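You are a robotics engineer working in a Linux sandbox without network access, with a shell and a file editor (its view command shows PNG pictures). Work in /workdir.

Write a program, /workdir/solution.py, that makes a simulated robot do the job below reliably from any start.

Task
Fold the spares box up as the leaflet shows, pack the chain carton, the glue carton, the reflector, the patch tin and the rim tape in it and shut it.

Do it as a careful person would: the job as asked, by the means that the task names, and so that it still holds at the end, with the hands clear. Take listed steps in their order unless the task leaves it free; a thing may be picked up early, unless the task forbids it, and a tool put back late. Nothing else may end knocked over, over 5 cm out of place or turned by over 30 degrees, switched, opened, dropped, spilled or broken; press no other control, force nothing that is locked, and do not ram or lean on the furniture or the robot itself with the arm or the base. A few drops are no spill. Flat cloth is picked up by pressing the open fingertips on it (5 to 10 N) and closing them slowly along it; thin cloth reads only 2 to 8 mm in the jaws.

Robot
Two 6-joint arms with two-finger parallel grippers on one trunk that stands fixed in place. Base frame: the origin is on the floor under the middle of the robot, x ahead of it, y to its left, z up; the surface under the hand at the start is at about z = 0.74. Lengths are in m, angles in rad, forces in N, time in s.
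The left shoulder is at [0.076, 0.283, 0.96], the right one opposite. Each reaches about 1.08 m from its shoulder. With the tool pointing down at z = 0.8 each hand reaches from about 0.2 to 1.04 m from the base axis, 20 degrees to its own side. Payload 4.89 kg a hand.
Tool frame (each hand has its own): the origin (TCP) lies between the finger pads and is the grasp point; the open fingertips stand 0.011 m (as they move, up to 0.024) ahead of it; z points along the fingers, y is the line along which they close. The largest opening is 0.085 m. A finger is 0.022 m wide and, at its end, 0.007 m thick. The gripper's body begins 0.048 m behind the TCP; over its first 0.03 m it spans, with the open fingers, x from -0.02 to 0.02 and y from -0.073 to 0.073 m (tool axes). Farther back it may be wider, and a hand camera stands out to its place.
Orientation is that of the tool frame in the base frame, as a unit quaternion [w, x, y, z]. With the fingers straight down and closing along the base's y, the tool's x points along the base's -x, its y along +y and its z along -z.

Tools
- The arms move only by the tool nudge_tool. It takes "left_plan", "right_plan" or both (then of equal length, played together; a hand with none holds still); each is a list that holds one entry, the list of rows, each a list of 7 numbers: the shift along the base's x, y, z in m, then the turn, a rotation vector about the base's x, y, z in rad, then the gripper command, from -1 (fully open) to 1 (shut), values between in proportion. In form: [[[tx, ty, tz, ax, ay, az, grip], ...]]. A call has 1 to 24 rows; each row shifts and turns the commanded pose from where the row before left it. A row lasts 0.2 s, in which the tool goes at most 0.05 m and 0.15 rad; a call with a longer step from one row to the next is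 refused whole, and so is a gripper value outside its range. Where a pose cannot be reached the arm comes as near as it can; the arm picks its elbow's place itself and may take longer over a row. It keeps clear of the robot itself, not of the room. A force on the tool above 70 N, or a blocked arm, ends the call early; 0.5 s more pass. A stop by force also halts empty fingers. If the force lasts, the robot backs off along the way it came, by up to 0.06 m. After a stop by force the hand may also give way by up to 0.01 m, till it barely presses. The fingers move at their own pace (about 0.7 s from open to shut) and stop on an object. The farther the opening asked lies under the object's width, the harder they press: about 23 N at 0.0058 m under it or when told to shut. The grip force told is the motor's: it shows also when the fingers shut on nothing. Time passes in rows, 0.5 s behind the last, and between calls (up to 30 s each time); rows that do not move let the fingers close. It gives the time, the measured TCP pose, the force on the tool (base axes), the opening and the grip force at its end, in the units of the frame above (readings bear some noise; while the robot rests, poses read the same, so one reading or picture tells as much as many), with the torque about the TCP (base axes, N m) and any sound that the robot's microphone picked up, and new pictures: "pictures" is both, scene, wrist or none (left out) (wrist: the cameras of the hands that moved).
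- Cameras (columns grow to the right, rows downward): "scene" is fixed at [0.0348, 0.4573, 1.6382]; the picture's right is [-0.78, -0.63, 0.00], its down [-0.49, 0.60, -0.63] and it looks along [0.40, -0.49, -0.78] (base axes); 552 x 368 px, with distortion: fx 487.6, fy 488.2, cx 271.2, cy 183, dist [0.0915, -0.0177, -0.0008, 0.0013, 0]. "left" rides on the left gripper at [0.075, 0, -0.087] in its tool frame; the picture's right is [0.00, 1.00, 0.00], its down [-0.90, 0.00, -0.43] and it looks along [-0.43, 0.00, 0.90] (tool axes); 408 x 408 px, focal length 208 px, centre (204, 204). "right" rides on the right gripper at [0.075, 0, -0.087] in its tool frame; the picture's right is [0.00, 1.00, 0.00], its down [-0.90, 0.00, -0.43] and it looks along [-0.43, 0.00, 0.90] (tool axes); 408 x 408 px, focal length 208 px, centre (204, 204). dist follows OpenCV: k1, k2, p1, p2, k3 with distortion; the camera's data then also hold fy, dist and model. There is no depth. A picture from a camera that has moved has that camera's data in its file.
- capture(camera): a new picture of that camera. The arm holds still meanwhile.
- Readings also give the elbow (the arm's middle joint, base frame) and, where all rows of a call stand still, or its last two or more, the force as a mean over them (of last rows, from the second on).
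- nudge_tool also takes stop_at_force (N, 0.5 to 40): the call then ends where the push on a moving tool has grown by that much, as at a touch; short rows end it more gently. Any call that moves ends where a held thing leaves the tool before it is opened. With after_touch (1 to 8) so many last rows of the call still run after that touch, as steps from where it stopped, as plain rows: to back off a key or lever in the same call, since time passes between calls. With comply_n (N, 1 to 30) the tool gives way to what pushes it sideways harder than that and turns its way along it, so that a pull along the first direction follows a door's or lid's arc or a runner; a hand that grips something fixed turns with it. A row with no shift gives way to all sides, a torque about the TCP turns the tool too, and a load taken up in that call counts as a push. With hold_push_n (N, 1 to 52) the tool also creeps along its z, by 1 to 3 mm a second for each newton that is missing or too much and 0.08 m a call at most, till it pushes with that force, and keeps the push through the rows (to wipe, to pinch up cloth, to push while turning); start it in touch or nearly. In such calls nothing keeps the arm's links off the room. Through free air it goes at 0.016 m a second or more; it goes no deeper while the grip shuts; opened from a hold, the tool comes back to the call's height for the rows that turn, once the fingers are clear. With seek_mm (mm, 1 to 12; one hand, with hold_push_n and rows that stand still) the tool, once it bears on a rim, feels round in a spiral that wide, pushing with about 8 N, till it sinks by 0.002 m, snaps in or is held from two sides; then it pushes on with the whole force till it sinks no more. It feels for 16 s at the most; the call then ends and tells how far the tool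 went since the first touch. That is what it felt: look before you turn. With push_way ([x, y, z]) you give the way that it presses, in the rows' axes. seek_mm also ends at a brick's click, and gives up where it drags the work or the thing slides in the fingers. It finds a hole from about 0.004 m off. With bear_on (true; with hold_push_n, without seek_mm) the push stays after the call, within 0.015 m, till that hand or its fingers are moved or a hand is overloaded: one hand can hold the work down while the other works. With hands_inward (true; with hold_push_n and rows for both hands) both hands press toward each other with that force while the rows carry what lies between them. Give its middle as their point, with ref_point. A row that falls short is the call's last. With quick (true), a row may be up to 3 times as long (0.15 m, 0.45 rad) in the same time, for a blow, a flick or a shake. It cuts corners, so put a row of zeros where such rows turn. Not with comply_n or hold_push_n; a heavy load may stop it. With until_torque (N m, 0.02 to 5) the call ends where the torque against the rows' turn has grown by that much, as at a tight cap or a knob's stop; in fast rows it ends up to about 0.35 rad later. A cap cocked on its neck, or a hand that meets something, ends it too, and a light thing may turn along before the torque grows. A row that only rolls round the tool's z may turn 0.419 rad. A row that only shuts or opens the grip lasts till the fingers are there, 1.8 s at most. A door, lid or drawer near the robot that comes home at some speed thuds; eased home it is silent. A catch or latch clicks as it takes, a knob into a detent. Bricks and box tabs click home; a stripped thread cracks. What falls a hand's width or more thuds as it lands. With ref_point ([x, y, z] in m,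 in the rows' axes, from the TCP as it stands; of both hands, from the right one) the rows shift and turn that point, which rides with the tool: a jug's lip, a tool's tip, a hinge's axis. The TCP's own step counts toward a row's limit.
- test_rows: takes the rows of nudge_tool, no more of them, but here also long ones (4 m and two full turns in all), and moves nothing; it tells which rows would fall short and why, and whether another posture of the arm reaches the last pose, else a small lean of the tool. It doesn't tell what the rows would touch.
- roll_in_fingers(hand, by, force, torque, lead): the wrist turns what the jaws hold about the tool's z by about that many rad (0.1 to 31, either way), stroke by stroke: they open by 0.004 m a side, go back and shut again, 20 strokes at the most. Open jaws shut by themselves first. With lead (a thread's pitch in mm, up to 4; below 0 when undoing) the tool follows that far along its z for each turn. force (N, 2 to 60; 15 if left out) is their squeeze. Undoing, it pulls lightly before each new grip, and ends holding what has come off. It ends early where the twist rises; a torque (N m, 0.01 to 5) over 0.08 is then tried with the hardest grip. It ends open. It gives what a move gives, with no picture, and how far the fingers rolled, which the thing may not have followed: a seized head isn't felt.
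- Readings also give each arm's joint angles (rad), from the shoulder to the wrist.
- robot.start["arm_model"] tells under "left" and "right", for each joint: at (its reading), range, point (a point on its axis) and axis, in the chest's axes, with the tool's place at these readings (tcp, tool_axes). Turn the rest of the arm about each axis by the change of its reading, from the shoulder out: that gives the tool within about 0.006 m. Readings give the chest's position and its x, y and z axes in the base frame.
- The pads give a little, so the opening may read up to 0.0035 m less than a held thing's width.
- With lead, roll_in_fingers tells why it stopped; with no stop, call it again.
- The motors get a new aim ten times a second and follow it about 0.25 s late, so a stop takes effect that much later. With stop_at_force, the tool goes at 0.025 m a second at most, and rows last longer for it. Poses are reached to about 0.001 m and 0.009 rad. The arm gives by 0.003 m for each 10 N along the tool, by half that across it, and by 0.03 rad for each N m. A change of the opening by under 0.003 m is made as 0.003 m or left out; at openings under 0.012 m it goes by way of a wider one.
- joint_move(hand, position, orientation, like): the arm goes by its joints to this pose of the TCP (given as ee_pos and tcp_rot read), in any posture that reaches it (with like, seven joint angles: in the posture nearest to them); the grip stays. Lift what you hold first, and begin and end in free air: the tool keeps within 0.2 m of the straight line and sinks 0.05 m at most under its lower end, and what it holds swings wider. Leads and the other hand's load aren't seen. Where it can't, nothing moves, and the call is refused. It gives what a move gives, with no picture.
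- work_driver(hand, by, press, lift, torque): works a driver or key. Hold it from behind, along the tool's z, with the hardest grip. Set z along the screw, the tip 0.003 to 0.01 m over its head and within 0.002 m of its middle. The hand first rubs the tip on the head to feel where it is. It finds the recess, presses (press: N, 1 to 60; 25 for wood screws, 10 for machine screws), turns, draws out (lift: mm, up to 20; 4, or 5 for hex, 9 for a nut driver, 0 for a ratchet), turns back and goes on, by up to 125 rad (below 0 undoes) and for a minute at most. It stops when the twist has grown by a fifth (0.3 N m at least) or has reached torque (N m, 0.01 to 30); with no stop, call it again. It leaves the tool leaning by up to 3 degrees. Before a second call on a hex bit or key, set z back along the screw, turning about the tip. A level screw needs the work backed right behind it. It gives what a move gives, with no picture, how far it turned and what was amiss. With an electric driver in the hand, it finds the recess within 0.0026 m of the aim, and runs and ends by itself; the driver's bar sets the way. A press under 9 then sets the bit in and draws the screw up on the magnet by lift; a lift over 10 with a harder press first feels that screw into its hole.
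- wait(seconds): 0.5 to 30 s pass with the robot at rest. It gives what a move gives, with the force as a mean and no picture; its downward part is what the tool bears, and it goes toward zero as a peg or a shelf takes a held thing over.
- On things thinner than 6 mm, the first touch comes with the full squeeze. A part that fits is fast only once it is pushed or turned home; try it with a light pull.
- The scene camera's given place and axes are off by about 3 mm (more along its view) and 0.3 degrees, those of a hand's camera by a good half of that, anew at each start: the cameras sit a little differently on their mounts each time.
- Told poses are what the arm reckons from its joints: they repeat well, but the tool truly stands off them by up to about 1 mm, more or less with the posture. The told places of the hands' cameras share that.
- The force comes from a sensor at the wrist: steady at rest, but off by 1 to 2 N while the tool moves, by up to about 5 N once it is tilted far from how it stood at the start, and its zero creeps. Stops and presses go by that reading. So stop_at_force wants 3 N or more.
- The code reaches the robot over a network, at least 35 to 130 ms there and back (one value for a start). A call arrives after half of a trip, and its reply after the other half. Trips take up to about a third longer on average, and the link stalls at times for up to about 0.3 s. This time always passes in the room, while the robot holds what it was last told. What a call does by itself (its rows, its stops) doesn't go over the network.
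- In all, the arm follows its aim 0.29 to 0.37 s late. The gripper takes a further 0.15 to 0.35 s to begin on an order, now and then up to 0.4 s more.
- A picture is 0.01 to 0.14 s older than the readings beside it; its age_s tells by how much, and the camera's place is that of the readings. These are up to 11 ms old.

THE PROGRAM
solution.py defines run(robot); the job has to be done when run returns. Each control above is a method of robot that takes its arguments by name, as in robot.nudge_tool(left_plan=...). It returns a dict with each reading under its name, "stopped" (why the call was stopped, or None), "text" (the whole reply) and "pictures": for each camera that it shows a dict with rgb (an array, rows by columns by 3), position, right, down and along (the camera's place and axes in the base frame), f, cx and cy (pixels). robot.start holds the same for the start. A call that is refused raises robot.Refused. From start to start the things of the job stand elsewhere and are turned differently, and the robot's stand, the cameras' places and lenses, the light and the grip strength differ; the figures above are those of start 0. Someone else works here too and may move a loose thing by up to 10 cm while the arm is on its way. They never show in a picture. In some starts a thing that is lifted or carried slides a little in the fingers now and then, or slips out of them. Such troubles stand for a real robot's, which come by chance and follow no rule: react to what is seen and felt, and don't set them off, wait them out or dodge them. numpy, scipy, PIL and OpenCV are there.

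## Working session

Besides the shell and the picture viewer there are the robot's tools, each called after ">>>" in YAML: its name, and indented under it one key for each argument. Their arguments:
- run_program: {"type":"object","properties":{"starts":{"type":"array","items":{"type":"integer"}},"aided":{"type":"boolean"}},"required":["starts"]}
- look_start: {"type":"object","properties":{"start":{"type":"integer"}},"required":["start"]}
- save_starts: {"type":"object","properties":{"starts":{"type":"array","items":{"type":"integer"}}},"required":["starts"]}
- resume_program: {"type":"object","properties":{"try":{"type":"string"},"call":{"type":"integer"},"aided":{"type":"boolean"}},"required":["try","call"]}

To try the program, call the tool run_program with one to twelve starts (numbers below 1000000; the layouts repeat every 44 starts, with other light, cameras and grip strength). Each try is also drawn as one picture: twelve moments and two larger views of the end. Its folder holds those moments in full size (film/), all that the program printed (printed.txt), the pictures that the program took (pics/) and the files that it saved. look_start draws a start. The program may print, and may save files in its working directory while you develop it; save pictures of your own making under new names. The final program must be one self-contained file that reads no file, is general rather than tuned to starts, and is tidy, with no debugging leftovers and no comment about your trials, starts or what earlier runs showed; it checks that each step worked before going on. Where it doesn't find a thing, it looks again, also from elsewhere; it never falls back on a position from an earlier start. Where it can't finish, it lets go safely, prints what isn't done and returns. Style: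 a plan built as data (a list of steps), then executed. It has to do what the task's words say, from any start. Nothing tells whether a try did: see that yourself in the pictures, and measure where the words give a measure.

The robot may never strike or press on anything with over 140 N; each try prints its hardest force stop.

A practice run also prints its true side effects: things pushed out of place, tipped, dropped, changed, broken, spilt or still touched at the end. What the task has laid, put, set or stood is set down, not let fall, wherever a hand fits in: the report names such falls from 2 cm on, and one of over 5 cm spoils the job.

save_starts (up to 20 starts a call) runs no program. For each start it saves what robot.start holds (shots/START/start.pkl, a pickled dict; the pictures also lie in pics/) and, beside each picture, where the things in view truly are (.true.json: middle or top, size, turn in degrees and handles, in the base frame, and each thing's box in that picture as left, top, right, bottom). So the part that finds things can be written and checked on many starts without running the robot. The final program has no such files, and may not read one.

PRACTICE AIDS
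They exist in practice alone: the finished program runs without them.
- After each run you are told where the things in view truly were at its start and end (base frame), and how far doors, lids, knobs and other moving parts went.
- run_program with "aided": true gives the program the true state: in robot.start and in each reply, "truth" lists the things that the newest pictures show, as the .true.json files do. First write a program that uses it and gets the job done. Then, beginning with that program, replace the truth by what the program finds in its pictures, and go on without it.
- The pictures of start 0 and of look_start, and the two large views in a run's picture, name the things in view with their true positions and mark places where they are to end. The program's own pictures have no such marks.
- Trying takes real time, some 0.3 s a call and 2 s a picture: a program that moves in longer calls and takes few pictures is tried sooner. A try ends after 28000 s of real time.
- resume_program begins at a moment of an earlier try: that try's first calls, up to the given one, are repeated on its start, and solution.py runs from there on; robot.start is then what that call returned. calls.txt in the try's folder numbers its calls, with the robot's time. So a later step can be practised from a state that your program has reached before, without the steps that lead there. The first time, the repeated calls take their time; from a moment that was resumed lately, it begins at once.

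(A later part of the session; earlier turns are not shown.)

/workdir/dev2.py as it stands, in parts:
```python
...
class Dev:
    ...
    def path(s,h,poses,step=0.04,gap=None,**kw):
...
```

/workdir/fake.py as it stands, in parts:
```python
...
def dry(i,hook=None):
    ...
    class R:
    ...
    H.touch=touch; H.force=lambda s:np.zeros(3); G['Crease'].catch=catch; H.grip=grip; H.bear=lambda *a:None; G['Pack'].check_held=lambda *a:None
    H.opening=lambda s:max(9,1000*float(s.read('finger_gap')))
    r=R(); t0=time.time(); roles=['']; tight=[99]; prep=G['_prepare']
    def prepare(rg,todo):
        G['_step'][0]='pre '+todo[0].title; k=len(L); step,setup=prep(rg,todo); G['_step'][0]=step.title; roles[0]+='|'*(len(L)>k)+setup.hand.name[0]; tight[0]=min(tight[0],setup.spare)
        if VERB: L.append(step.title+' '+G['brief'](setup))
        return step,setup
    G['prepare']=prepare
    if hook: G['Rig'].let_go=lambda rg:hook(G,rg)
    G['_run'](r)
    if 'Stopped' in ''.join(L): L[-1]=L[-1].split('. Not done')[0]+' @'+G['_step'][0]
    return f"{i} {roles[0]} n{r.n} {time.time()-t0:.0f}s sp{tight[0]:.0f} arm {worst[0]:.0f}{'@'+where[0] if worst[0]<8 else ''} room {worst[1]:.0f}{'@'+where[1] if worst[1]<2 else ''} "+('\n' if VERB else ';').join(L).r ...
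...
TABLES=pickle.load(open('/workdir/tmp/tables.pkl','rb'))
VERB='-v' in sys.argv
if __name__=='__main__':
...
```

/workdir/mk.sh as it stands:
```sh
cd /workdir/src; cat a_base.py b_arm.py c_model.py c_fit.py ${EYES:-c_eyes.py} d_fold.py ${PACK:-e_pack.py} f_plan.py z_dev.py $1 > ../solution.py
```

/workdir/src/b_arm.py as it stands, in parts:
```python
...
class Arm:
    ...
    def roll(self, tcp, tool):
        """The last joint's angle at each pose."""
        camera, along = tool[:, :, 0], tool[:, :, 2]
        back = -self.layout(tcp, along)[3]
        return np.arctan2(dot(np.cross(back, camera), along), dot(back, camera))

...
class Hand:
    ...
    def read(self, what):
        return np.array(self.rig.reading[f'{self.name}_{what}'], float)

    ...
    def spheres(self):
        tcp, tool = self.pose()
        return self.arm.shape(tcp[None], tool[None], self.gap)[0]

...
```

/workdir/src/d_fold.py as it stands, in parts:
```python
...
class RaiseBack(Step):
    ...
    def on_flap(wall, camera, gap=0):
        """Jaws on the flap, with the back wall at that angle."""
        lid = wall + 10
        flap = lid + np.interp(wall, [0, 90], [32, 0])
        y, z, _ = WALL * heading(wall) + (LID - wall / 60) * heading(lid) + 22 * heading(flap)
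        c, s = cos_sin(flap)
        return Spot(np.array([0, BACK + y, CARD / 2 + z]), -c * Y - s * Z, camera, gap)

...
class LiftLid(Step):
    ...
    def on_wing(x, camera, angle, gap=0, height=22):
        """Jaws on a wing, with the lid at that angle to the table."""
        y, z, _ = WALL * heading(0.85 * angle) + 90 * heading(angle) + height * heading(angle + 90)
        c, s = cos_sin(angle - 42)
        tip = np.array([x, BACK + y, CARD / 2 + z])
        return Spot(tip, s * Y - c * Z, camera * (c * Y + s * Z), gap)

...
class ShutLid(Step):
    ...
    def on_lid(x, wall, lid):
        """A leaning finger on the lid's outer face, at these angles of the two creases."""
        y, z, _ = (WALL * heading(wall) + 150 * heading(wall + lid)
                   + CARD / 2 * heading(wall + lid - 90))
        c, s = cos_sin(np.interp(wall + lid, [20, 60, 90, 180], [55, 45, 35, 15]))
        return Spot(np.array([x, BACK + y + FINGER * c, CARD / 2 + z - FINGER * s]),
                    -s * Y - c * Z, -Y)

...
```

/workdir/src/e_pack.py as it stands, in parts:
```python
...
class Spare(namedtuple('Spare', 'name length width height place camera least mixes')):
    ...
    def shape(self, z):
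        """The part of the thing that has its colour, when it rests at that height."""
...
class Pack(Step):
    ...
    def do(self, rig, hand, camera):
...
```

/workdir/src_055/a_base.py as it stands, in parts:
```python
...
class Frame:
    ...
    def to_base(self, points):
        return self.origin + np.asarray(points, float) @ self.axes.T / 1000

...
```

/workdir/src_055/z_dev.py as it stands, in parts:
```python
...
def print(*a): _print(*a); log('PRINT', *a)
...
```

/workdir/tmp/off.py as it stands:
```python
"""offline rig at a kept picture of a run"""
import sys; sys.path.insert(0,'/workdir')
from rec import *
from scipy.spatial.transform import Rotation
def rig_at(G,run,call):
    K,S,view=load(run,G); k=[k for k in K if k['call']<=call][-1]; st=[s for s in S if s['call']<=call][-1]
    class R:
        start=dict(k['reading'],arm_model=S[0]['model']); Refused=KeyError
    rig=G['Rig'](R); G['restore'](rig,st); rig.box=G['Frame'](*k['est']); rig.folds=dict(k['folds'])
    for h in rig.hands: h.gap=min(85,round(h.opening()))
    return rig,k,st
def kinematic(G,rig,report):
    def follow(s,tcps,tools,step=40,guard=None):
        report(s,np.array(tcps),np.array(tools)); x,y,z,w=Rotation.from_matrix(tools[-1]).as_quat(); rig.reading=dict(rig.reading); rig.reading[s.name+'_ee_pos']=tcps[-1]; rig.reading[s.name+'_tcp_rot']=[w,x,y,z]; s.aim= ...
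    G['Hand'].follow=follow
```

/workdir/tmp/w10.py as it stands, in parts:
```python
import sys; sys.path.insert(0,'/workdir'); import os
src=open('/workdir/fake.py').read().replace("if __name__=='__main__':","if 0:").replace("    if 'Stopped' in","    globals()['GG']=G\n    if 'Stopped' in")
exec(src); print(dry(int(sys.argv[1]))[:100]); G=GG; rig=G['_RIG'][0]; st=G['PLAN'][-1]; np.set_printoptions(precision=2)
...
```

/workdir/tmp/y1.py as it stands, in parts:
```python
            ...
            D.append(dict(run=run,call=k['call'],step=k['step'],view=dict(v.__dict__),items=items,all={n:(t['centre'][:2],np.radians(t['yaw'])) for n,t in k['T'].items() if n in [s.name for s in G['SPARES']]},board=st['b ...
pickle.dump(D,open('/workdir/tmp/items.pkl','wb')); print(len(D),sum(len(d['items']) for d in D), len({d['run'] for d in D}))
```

View /workdir/runs/056_start442/film.png

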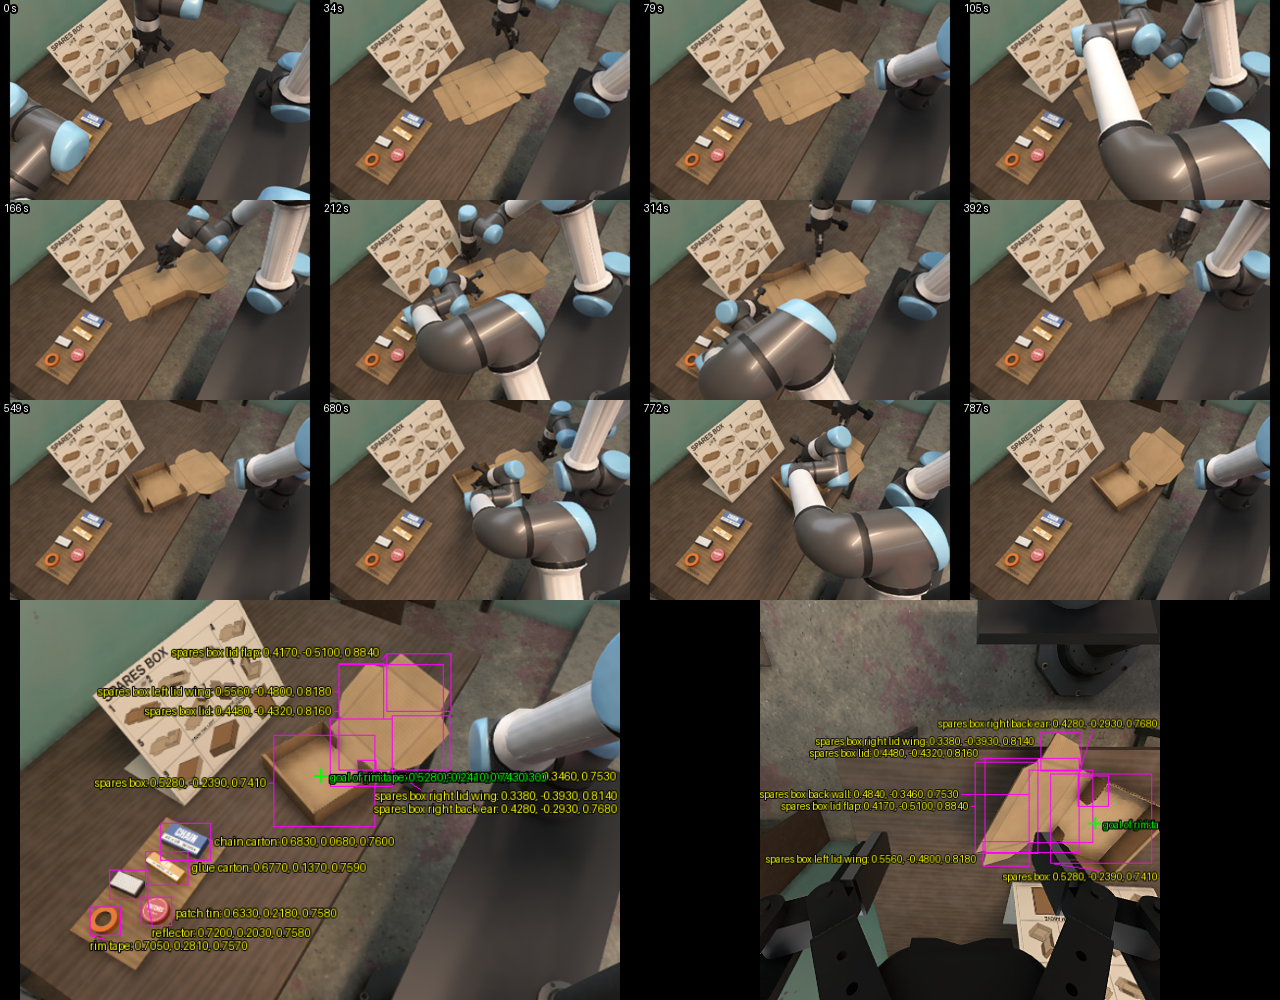

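```bash
cd /workdir && sh mk.sh && cat > tmp/f4.py <<'E'
import sys; sys.path.insert(0,'/workdir')
import fake, numpy as np
from multiprocessing import Pool
def go(i):
    out=[]
    def setup(G):
        def probe(rig,hand,pairs,tag):
            res=[]
            for spot,folds in pairs:
                s=hand.arm.shape(*G['poses_for']([spot],rig.box),spot.gap)[0]; idx=np.r_[3:38,59:64]
                P=G['panels']({**rig.folds,**folds}); pts=np.vstack([np.linspace(P[n][0],np.roll(P[n][0],1,0),8).reshape(-1,3) for n in ('lid','near wing','far wing','flap')]); pts=rig.box.to_base(pts)
                d=1000*(G['cdist'](s[0,idx,:3],pts).min(1)-s[0,idx,3]); res.append((round(d.min()),int(idx[d.argmin()]),round(folds['back wall']+folds['lid'])))
            out.append(f'{tag}{hand.name[0]}{min(res)}')
        for cls,f in (('RaiseBack',lambda s,w:[(s.on_flap(a,w[1]),{'back wall':a,'lid':10,'flap':np.interp(a,[0,90],[32,0])}) for a in range(0,91,10)]),
                      ('LiftLid',lambda s,w:[(s.on_wing(*w,a),{'back wall':.85*a,'lid':.15*a}) for a in range(0,89,11)]),
                      ('ShutLid',lambda s,w:[(s.on_lid(w[0],a,l),{'back wall':a,'lid':l}) for a,l in ((17,0),(35,3),(55,5),(75,7),(90,8),(90,30),(90,50),(90,70),(90,90))])):
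            def wrap(cls=cls,f=f,do=G[cls].do):
                def d(self,rig,hand,*way): probe(rig,hand,f(self,way),cls[0]); do(self,rig,hand,*way)
                G[cls].do=d
            wrap()
    fake.SETUP=setup; fake.dry(i); return f'{i} '+' '.join(out)
if __name__=='__main__':
    with Pool(2) as p: R=p.map(go,[int(a) for a in sys.argv[1:]] or range(44))
    for k in range(0,len(R),2): print(' || '.join(R[k:k+2]))
E
python3 - <<'E'
s=open('/workdir/fake.py').read()
s=s.replace("    if hook:","    if SETUP: SETUP(G)\n    if hook:").replace("VERB='-v' in sys.argv","VERB='-v' in sys.argv; SETUP=None")
open('/workdir/fake.py','w').write(s)
E
OMP_NUM_THREADS=1 python3 tmp/f4.py
```

```text
0 Rr(98, 59, 50) Lr(62, 37, 0) Sr(79, 37, 17) || 1 Rr(99, 37, 70) Lr(62, 37, 0) Sr(79, 37, 17)
2 Rr(59, 59, 40) Lr(62, 37, 0) Sr(79, 37, 17) || 3 Rr(49, 59, 40) Lr(62, 37, 0) Sr(79, 37, 17)
4 Rr(99, 37, 70) Lr(62, 37, 0) Sr(79, 37, 17) || 5 Rr(99, 37, 70) Lr(62, 37, 0) Sr(79, 37, 17)
6 Rr(99, 37, 70) Lr(62, 37, 0) Sr(79, 37, 17) || 7 Rr(99, 37, 70) Lr(62, 37, 0) Sr(79, 37, 17)
8 Rr(99, 37, 70) Lr(62, 37, 0) Sr(79, 37, 17) || 9 Rr(79, 59, 40) Lr(62, 37, 0) Sr(79, 37, 17)
10 Rr(99, 37, 70) Lr(62, 37, 0) Sr(79, 37, 17) || 11 Rr(99, 37, 70) Lr(62, 37, 0) Sr(79, 37, 17)
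12 Rr(99, 37, 70) Lr(62, 37, 0) Sr(79, 37, 17) || 13 Rr(99, 37, 80) Lr(62, 37, 0) Sr(79, 37, 17)
14 Rr(99, 37, 70) Lr(62, 37, 0) Sr(79, 37, 17) || 15 Rr(73, 59, 40) Lr(62, 37, 0) Sr(79, 37, 17)
16 Rr(99, 37, 70) Lr(62, 37, 0) Sr(79, 37, 17) || 17 Rr(99, 37, 70) Lr(62, 37, 0) Sr(79, 37, 17)
18 Rr(99, 37, 70) Lr(62, 37, 0) Sr(78, 37, 17) || 19 Rr(99, 37, 70) Lr(62, 37, 0) Sr(79, 37, 17)
20 Rr(92, 59, 30) Lr(62, 37, 0) Sr(79, 37, 17) || 21 Rr(99, 37, 70) Lr(62, 37, 0) Sr(79, 37, 17)
22 Rr(54, 59, 40) Lr(62, 37, 0) Sr(79, 37, 17) || 23 Rr(69, 59, 40) Lr(62, 37, 0) Sr(79, 37, 17)
24 Rr(99, 37, 70) Lr(62, 37, 0) Sr(79, 37, 17) || 25 Rr(84, 59, 40) Lr(62, 37, 0) Sr(79, 37, 17)
26 Rr(99, 37, 70) Lr(62, 37, 0) Sr(79, 37, 17) || 27 Rr(99, 37, 70) Lr(62, 37, 0) Sr(79, 37, 17)
28 Rr(68, 59, 40) Lr(62, 37, 0) Sr(79, 37, 17) || 29 Rr(99, 37, 70) Lr(62, 37, 0) Sr(79, 37, 17)
30 Rr(99, 37, 70) Lr(62, 37, 0) Sr(79, 37, 17) || 31 Rr(99, 37, 70) Lr(62, 37, 0) Sr(79, 37, 17)
32 Rr(85, 59, 40) Lr(62, 37, 0) Sr(69, 59, 17) || 33 Rr(99, 37, 70) Lr(62, 37, 0) Sr(79, 37, 17)
34 Rr(99, 37, 70) Lr(62, 37, 0) Sr(79, 37, 17) || 35 Rr(99, 37, 70) Lr(62, 37, 0) Sr(79, 37, 17)
36 Rr(99, 37, 70) Lr(62, 37, 0) Sr(79, 37, 17) || 37 Rr(99, 37, 70) Lr(62, 37, 0) Sr(79, 37, 17)
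38 Rr(99, 37, 70) Lr(62, 37, 0) Sr(79, 37, 17) || 39 Rr(99, 37, 70) Lr(62, 37, 0) Sr(79, 37, 17)
40 Rr(99, 37, 70) Lr(62, 37, 0) Sr(79, 37, 17) || 41 Rr(99, 37, 70) Lr(62, 37, 0) Sr(79, 37, 17)
42 Rr(99, 37, 70) Lr(62, 37, 0) Sr(79, 37, 17) || 43 Rr(90, 59, 30) Lr(62, 37, 0) Sr(79, 37, 17)
```

```bash
cd /workdir && python3 - <<'E'
s=open('/workdir/tmp/f4.py').read()
s=s.replace("s=hand.arm.shape(*G['poses_for']([spot],rig.box),spot.gap)[0]; idx=np.r_[3:38,59:64]","s=hand.other.spheres(); idx=np.r_[3:64]").replace("out.append(f'{tag}{hand.name[0]}{min(res)}')","tag=='R' and out.append(f'{tag}{hand.name[0]}{min(res)}'+G['brief'](G['Setup'](0,hand,0,hand.other.pin))[5:]+f' yaw {np.degrees(rig.box.place[2]):.0f}')").replace("range(0,len(R),2)","range(0,len(R),3)").replace("k+2","k+3")
open('/workdir/tmp/f5.py','w').write(s)
E
OMP_NUM_THREADS=1 python3 tmp/f5.py
```

```text
0 Rr(63, 51, 100) pin[30  0]/-150 yaw 193 || 1 Rr(63, 51, 100) pin[30  0]/-150 yaw 189 || 2 Rr(-38, 33, 100) pin[-30 -20]/30 yaw 149
3 Rr(-38, 33, 100) pin[-30 -20]/30 yaw 149 || 4 Rr(63, 51, 100) pin[30  0]/-150 yaw 187 || 5 Rr(63, 51, 100) pin[30  0]/-150 yaw 201
6 Rr(63, 58, 100) pin[-30   0]/-30 yaw 194 || 7 Rr(63, 51, 100) pin[30  0]/-150 yaw 180 || 8 Rr(63, 51, 100) pin[30  0]/-150 yaw 197
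9 Rr(43, 35, 100) pin[-30 -20]/0 yaw 175 || 10 Rr(63, 51, 100) pin[30  0]/-150 yaw 193 || 11 Rr(63, 51, 100) pin[30  0]/-150 yaw 197
12 Rr(63, 51, 100) pin[30  0]/-150 yaw 178 || 13 Rr(63, 51, 100) pin[30  0]/-150 yaw 197 || 14 Rr(63, 51, 100) pin[30  0]/-150 yaw 176
15 Rr(43, 35, 100) pin[-30 -20]/0 yaw 172 || 16 Rr(63, 51, 100) pin[30  0]/-150 yaw 179 || 17 Rr(63, 51, 100) pin[30  0]/-150 yaw 189
18 Rr(4, 35, 100) pin[-30  20]/0 yaw 169 || 19 Rr(23, 35, 100) pin[-30   0]/0 yaw 199 || 20 Rr(-38, 33, 100) pin[-30 -20]/30 yaw 156
21 Rr(63, 51, 100) pin[30  0]/-150 yaw 183 || 22 Rr(63, 51, 100) pin[30  0]/-150 yaw 170 || 23 Rr(63, 51, 100) pin[30  0]/-150 yaw 157
24 Rr(63, 51, 100) pin[30  0]/-150 yaw 170 || 25 Rr(63, 51, 100) pin[30  0]/-150 yaw 168 || 26 Rr(4, 35, 100) pin[-30  20]/0 yaw 170
27 Rr(63, 51, 100) pin[30  0]/-150 yaw 188 || 28 Rr(63, 51, 100) pin[30  0]/-150 yaw 178 || 29 Rr(63, 51, 100) pin[30  0]/-150 yaw 198
30 Rr(4, 35, 100) pin[-30  20]/0 yaw 171 || 31 Rr(63, 51, 100) pin[30  0]/-150 yaw 185 || 32 Rr(63, 51, 100) pin[30  0]/-150 yaw 179
33 Rr(63, 51, 100) pin[30  0]/-150 yaw 200 || 34 Rr(63, 51, 100) pin[30  0]/-150 yaw 197 || 35 Rr(23, 35, 100) pin[-30   0]/0 yaw 202
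36 Rr(4, 35, 100) pin[-30  20]/0 yaw 167 || 37 Rr(63, 51, 100) pin[30  0]/-150 yaw 193 || 38 Rr(63, 51, 100) pin[30  0]/-150 yaw 195
39 Rr(63, 51, 100) pin[30  0]/-150 yaw 183 || 40 Rr(4, 35, 100) pin[-30  20]/0 yaw 177 || 41 Rr(63, 51, 100) pin[30  0]/-150 yaw 181
42 Rr(44, 58, 100) pin[-30  20]/-30 yaw 167 || 43 Rr(-38, 33, 100) pin[-30 -20]/30 yaw 165
```

```bash
cd /workdir; for r in runs/049_* runs/055_*; do grep -A3 "^> back wall" $r/log.txt | grep -o "seen bw.*" | head -1; done | sort | uniq -c; for r in runs/049_* runs/055_*; do grep -A4 "^> lift the lid" $r/log.txt | grep -o "seen bw[^|]*" | head -1; done | sort | uniq -c
cd tmp; sed -e "s/if items and (k\['step'\]=='survey'.*/if items and ('wing' in k['step'] or 'flap' in k['step'] or 'lift' in k['step']) and len(D)%1==0 and k['call']%3==0:/" -e "s#items.pkl#inbox.pkl#" y1.py > y4.py; python3 y4.py; sed 's#items.pkl#inbox.pkl#' y2.py > y5.py; OMP_NUM_THREADS=1 python3 y5.py h b 2>&1 | sed 's/np.float64//g' | cut -c1-240
```

```text
      4 seen bw=11 l=9 f=1 | true 
      2 seen bw=11 l=9 f=1 | true bw=11
      1 seen bw=11 l=9 f=2 | true 
      1 seen bw=11 l=9 f=3 | true bw=11
      1 seen bw=11 l=9 f=4 | true 
      1 seen bw=11 l=9 f=4 | true bw=11
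      1 seen bw=11 l=9 f=4 | true bw=11 l=9
      1 seen bw=11 l=9 f=4 | true bw=12
      2 seen bw=11 l=9 f=5 | true bw=11
      2 seen bw=11 l=9 f=6 | true bw=11
      1 seen bw=11 l=9 f=7 | true bw=11
      1 seen bw=11 l=9 f=8 | true bw=11
      1 seen bw=11 l=9 | true 
      1 seen bw=11 l=9 | true bw=11
     18 seen bw=14 l=7 
74 246 19
chain carton 57 share [0.44 0.47 0.63 0.8 ] err [ 2.65  9.6  10.26] neg [0.23 0.05 0.   0.   0.  ] worst [('78', 513, (0.44), (4.5)), ('78', 507, (0.47), (4.4)), ('44', 429, (0.47), (0.0)), ('50', 492, (0.47), (1.5))]
glue carton 42 share [0.   0.44 0.52 0.71] err [ 2.    6.46 14.63] neg [0.6  0.52 0.46 0.44 0.19] worst [('45', 567, 0, (1.3)), ('63', 576, (0.43), (7.0)), ('44', 429, (0.44), (3.4)), ('79', 537, (0.46), (3.8))]
reflector 38 share [0.   0.   0.94 0.98] err [ 1.88  3.57 16.93] neg [0. 0. 0. 0. 0.] worst [('55', 567, 0, (1.4)), ('55', 546, 0, (1.6)), ('72', 558, 0, (2.4)), ('72', 573, 0, (2.7))]
patch tin 65 share [0.   0.39 0.61 0.79] err [3.4  6.43 8.93] neg [0. 0. 0. 0. 0.] worst [('82', 471, 0, (5.4)), ('71', 546, 0, (6.5)), ('51', 486, (0.33), (8.9)), ('53', 438, (0.38), (6.6))]
rim tape 44 share [0.44 0.49 0.57 0.71] err [1.42 3.7  7.55] neg [0.4  0.3  0.27 0.26 0.22] worst [('60', 525, (0.44), (3.2)), ('72', 552, (0.46), (7.6)), ('71', 627, (0.49), (3.6)), ('56', 507, (0.5), (3.8))]
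```

```bash
cd /workdir; wc -l src/*.py; cat mk.sh final.sh fk.sh
```

```text
  101 src/a_base.py
  368 src/b_arm.py
  139 src/c_eyes.py
   37 src/c_eyes0.py
  193 src/c_fit.py
   61 src/c_model.py
  483 src/d_fold.py
  206 src/e_pack.py
   26 src/e_pack0.py
  232 src/f_plan.py
  109 src/z_dev.py
 1955 total
cd /workdir/src; cat a_base.py b_arm.py c_model.py c_fit.py ${EYES:-c_eyes.py} d_fold.py ${PACK:-e_pack.py} f_plan.py z_dev.py $1 > ../solution.py
cd /workdir; python3 - <<'P'
parts=[open(f'src/{n}.py').read().strip('\n') for n in 'a_base b_arm c_model c_fit c_eyes d_fold e_pack f_plan'.split()]
open('solution.py','w').write('\n\n\n'.join(parts)+'\n')
P
awk 'length>100{print NR": "length}' solution.py; wc -l solution.py
OMP_NUM_THREADS=1 python3 fake.py $@ | sed 's/fold the //g; s/the \(left\|right\) hand/\1/g; s/  */ /g' | cut -c1-220
```

```bash
cd /workdir; cat src/f_plan.py; cat tmp/f5.py
```

```text
# ---------------------------------------------------------------- who does what, and where

# The mm that the arms have to spare, the working hand, its way, and where the other one holds.
Setup = namedtuple('Setup', 'spare hand way pin')


@lru_cache
def pin_spots(step):
    """The leaning fingers that can hold the box for a step without touching its card."""
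    spots = [Spot(np.array([x, y, 9.0]), -0.8 * heading(lean) - Z, -heading(lean))
             for (x, y), lean in product(step.pins, range(0, 360, 30))]
    box = Frame(0, 0, 0)
    card = np.c_[box.to_base(step.card[:, :3]), step.card[:, 3]]
    free = clearance(grippers(*poses_for(spots, box), 0), card) > 4
    return [spot for spot, is_free in zip(spots, free) if is_free]


def setups(rig, step, box, pins=None):
    """The ways to do a step with the box in that place, each with its mm to spare."""
    for hand in (rig.right, rig.left):
        candidates = pin_spots(step) if step.pins and pins is None else (pins or {}).get(hand.other)
        holder = None
        for way in step.ways() if step.suits(rig, hand) else ():
            spots = step.spots(*way)
            spots += [raised(spots[end], step.headroom) for end in (0, -1)]
            arm, spare = hand.fits(spots, box)
            spare, helping = spare.min(), step.helper_spots(*way)
            if spare < 0 or not hand.arm.rolls_freely(*poses_for(spots[:-2], box)):
                continue
            if helping:
                helper, room = hand.other.fits(helping[0], box)
                meanwhile = hand.fits(helping[1], box)[0]
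                spare = min(spare, room.min(), clearance(helper, meanwhile).min() - Hand.APART)
            if spare > rig.margin and not step.pins:
                yield Setup(spare, hand, way, None)
            elif spare > rig.margin and candidates:
                holder = holder or [hand.other.fits([raised(pin, z) for pin in candidates], box)
                                    for z in (9, step.headroom)]
                (down, room), (up, room_up) = holder
                usable = [i for i, pin in enumerate(candidates)
                          if min(room[i], room_up[i]) > 0 and step.allows(hand, pin.tip[:2], *way)]
                if not usable:
                    continue
                room = np.minimum(room[usable], clearance(down[usable], arm) - Hand.APART)
                if helping:
                    room = np.minimum(room, clearance(up[usable], meanwhile) - Hand.APART)
                if room.max() > rig.margin:
                    pin = candidates[usable[room.argmax()]]
                    yield Setup(min(spare, room.max()), hand, way, pin)


def best_setup(rig, step):
    """The roomiest way to do a step now; a hand that already holds the box stays if it can."""
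    held = {hand: [hand.pin] for hand in rig.hands if hand.pin is not None and step.pins and any(
        np.allclose(np.r_[hand.pin.tip, hand.pin.along], np.r_[pin.tip, pin.along])
        for pin in pin_spots(step))}
    options = [setup for setup in setups(rig, step, rig.box, held) if setup.spare > 4]
    return max(options or setups(rig, step, rig.box), key=lambda setup: min(setup.spare, 25),
               default=None)


def hold(rig, hand, pin):
    """Pin the box to the table; the other hand looks on in case the box has moved."""
    rig.park()
    for _ in range(3):
        hand.travel(raised(pin, rig.headroom))
        if has_moved(rig, hand.other):
            return False
        hand.move(raised(pin, 75))
        height = hand.touch(raised(pin, 0), guard=5, step=3)
        if height is not None and height < 16:
            rig.wait(0.5)
            hand.pin, hand.unloaded = pin, hand.force()
            hand.bear()
            hand.bear()
            if pin.tip[1] > BACK + WALL:
                rig.folds.update({'back wall': 0, 'lid': 0})
            return not has_moved(rig, hand.other, stay=True)
    raise Failed('the box cannot be held down')


def side_grips(rig):
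    """Grips on the top of a side wall that stands."""
    return [upright(sign * (SIDE + 1.5), 0, 32, camera, 30)
            for name, sign in (('near side', 1), ('far side', -1)) for camera in (Y, -Y)
            if rig.folds.get(name, 0) > 80]


def choose_place(rig, steps):
    """A place near by for as many as may be of the next steps, with a hand and a grip; or None."""
    moves = sorted(product(span(-90, 75, 15), span(-175, 200, 25), span(-40, 40, 8)),
                   key=lambda move: np.hypot(move[0], 0.6 * move[1]) + 1.5 * abs(move[2]))
    outline = footprint(rig.folds)
    order, best = list(steps), (0, None)

    def room_at(box):
        return rig.room.clearance(np.c_[box.to_base(outline), np.zeros(len(outline))])

    def support(box):
        """By how many mm the floor and the lid's middle lie well within the table's edge."""
        points = [[SIDE, FRONT, 0], [SIDE, BACK, 0], [50, 230, 0], [10, 360, 0]]
        return rig.room.table.to_local(box.to_base(points))[:, 0].min() - 10

    def possible(step, box):
        return any(setup.spare > rig.margin + 4 for setup in setups(rig, step, box))

    for move in moves:
        box = rig.box.shifted(*move)
        if support(box) < min(0, support(rig.box)) or room_at(box) < 6 or min(
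                room_at(rig.box.toward(box, t)) for t in (0.3, 0.6)) < min(4, room_at(rig.box)):
            continue
        lacking = next((step for step in order if not possible(step, box)), None)
        if lacking:
            order.sort(key=lambda step: step is not lacking)
            if steps.index(lacking) <= best[0]:
                continue
        count = next((i for i, step in enumerate(steps) if lacking and not possible(step, box)),
                     len(steps))
        grips = [(min(hand.fits([grip, raised(grip, 110)], place)[1].min()
                      for place in (rig.box, box)), hand, grip)
                 for hand in rig.hands for grip in side_grips(rig)]
        spare, hand, grip = max(grips, key=lambda option: option[0], default=(0, None, None))
        if count > best[0] and spare > 0:
            best = count, (box, hand, grip)
            if not lacking:
                break
    return best[1]


def slide(rig, box, hand, grip):
    """Take the box by a side wall and slide it to a new place."""
    rig.park()
    if has_moved(rig, hand):
        return
    hand.travel(raised(grip, 70))
    if not hand.move(grip, step=5, guard=6) and 1.5 < hand.grip(0) < 6:
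        poses = [poses_for([grip._replace(gap=0)], rig.box.toward(box, t))
                 for t in np.linspace(0, 1, 12)]
        hand.follow(*map(np.concatenate, zip(*poses)), step=8)
        rig.box = box
    hand.grip(30)
    look(rig, hand)


def make_way(rig, step):
    """Choose a place for the left hand to park in which it keeps no hand from a step."""
    for x, y in ((0.33, 0.42), (0.45, 0.45), (0.55, 0.35)):
        is_free = rig.left.set_home(x, y) > 40 or x < 0.4
        if is_free and any(step.suits(rig, hand) for hand in rig.hands):
            return
    raise Failed(f'no hand gets near enough to {step.title}')


def prepare(rig, todo):
    """Get the box and the holding hand ready for the next step; return it and its setup."""
    make_way(rig, todo[0])
    for _ in range(10):
        for step in todo:
            setup = step.number == todo[0].number and best_setup(rig, step)
            if setup:
                break
        else:
            stage = [step for step in todo if step.headroom == todo[0].headroom]
            place = choose_place(rig, stage)
            if place:
                slide(rig, *place)
            elif rig.margin > -4:
                rig.margin -= 4
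            else:
                raise Failed('there is no room for the hands at the box')
            continue
        holder = setup.hand.other
        if setup.pin is None:
            (rig if holder.pin else holder).park()
            return step, setup
        if setup.pin is holder.pin or hold(rig, holder, setup.pin):
            return step, setup
    raise Failed('the box does not stay where it is needed')


# ---------------------------------------------------------------- the job

# The steps in the leaflet's order; those that share a number may be done in any order.
PLAN = [
    FoldUp(1, 'near side', [(SIDE, y) for y in (0, 35, -35)], X, 53.5, top=163, seconds=8),
    FoldUp(1, 'far side', [(-SIDE, y) for y in (0, 35, -35)], -X, 53.5, top=163, seconds=8),
    FoldEar(2, 'far', 'back'),
    FoldEar(2, 'far', 'front'),
    FoldEar(2, 'near', 'back'),
    FoldEar(2, 'near', 'front'),
    CurlFront(3),
    LockFront(4),
    RaiseBack(5),
    *(Pack(number, spare) for number, spare in enumerate(SPARES, 6)),
    FoldUp(11, 'far wing', [(-WING, y) for y in (250, 215, 280)], -X, 46, top=160, seconds=4),
    FoldUp(11, 'near wing', [(WING, y) for y in (250, 215, 280)], X, 46, top=160, seconds=4),
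    FoldUp(11, 'flap', [(x, BACK + WALL + LID) for x in (0, -35, 35)], Y, 44.8, top=125, seconds=4,
           rest=70),
    LiftLid(12),
    ShutLid(13),
]


def carry_out(rig, todo):
    """Do the steps and strike each off once it is checked; try a missed one again."""
    while todo:
        step = todo[0]
        try:
            step, setup = prepare(rig, todo)
            step.do(rig, setup.hand, *setup.way)
            step.check(rig, setup.hand)
            todo.remove(step)
            rig.margin = 0
        except Missed as miss:
            rig.misses[step] += 1
            if rig.misses[step] > 4:
                raise
            print(f'Trying again, as {miss}.')
            rig.let_go()


def run(robot):
    """Do the job; whatever comes of it, end with both hands free and away from the box."""
    rig, todo = Rig(robot), list(PLAN)
    try:
        survey(rig)
        find_spares(rig, rig.left, sorted(SPARES, key=lambda spare: -spare.width), rig.room.board)
        carry_out(rig, todo)
        print('The box is folded, packed and shut.')
    except Exception as failure:
        print(f'Stopped, as {failure}. Not done:', '; '.join(step.title for step in todo))
    rig.let_go()
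import sys; sys.path.insert(0,'/workdir')
import fake, numpy as np
from multiprocessing import Pool
def go(i):
    out=[]
    def setup(G):
        def probe(rig,hand,pairs,tag):
            res=[]
            for spot,folds in pairs:
                s=hand.other.spheres(); idx=np.r_[3:64]
                P=G['panels']({**rig.folds,**folds}); pts=np.vstack([np.linspace(P[n][0],np.roll(P[n][0],1,0),8).reshape(-1,3) for n in ('lid','near wing','far wing','flap')]); pts=rig.box.to_base(pts)
                d=1000*(G['cdist'](s[0,idx,:3],pts).min(1)-s[0,idx,3]); res.append((round(d.min()),int(idx[d.argmin()]),round(folds['back wall']+folds['lid'])))
            tag=='R' and out.append(f'{tag}{hand.name[0]}{min(res)}'+G['brief'](G['Setup'](0,hand,0,hand.other.pin))[5:]+f' yaw {np.degrees(rig.box.place[2]):.0f}')
        for cls,f in (('RaiseBack',lambda s,w:[(s.on_flap(a,w[1]),{'back wall':a,'lid':10,'flap':np.interp(a,[0,90],[32,0])}) for a in range(0,91,10)]),
                      ('LiftLid',lambda s,w:[(s.on_wing(*w,a),{'back wall':.85*a,'lid':.15*a}) for a in range(0,89,11)]),
                      ('ShutLid',lambda s,w:[(s.on_lid(w[0],a,l),{'back wall':a,'lid':l}) for a,l in ((17,0),(35,3),(55,5),(75,7),(90,8),(90,30),(90,50),(90,70),(90,90))])):
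            def wrap(cls=cls,f=f,do=G[cls].do):
                def d(self,rig,hand,*way): probe(rig,hand,f(self,way),cls[0]); do(self,rig,hand,*way)
                G[cls].do=d
            wrap()
    fake.SETUP=setup; fake.dry(i); return f'{i} '+' '.join(out)
if __name__=='__main__':
    with Pool(2) as p: R=p.map(go,[int(a) for a in sys.argv[1:]] or range(44))
    for k in range(0,len(R),3): print(' || '.join(R[k:k+3]))
```

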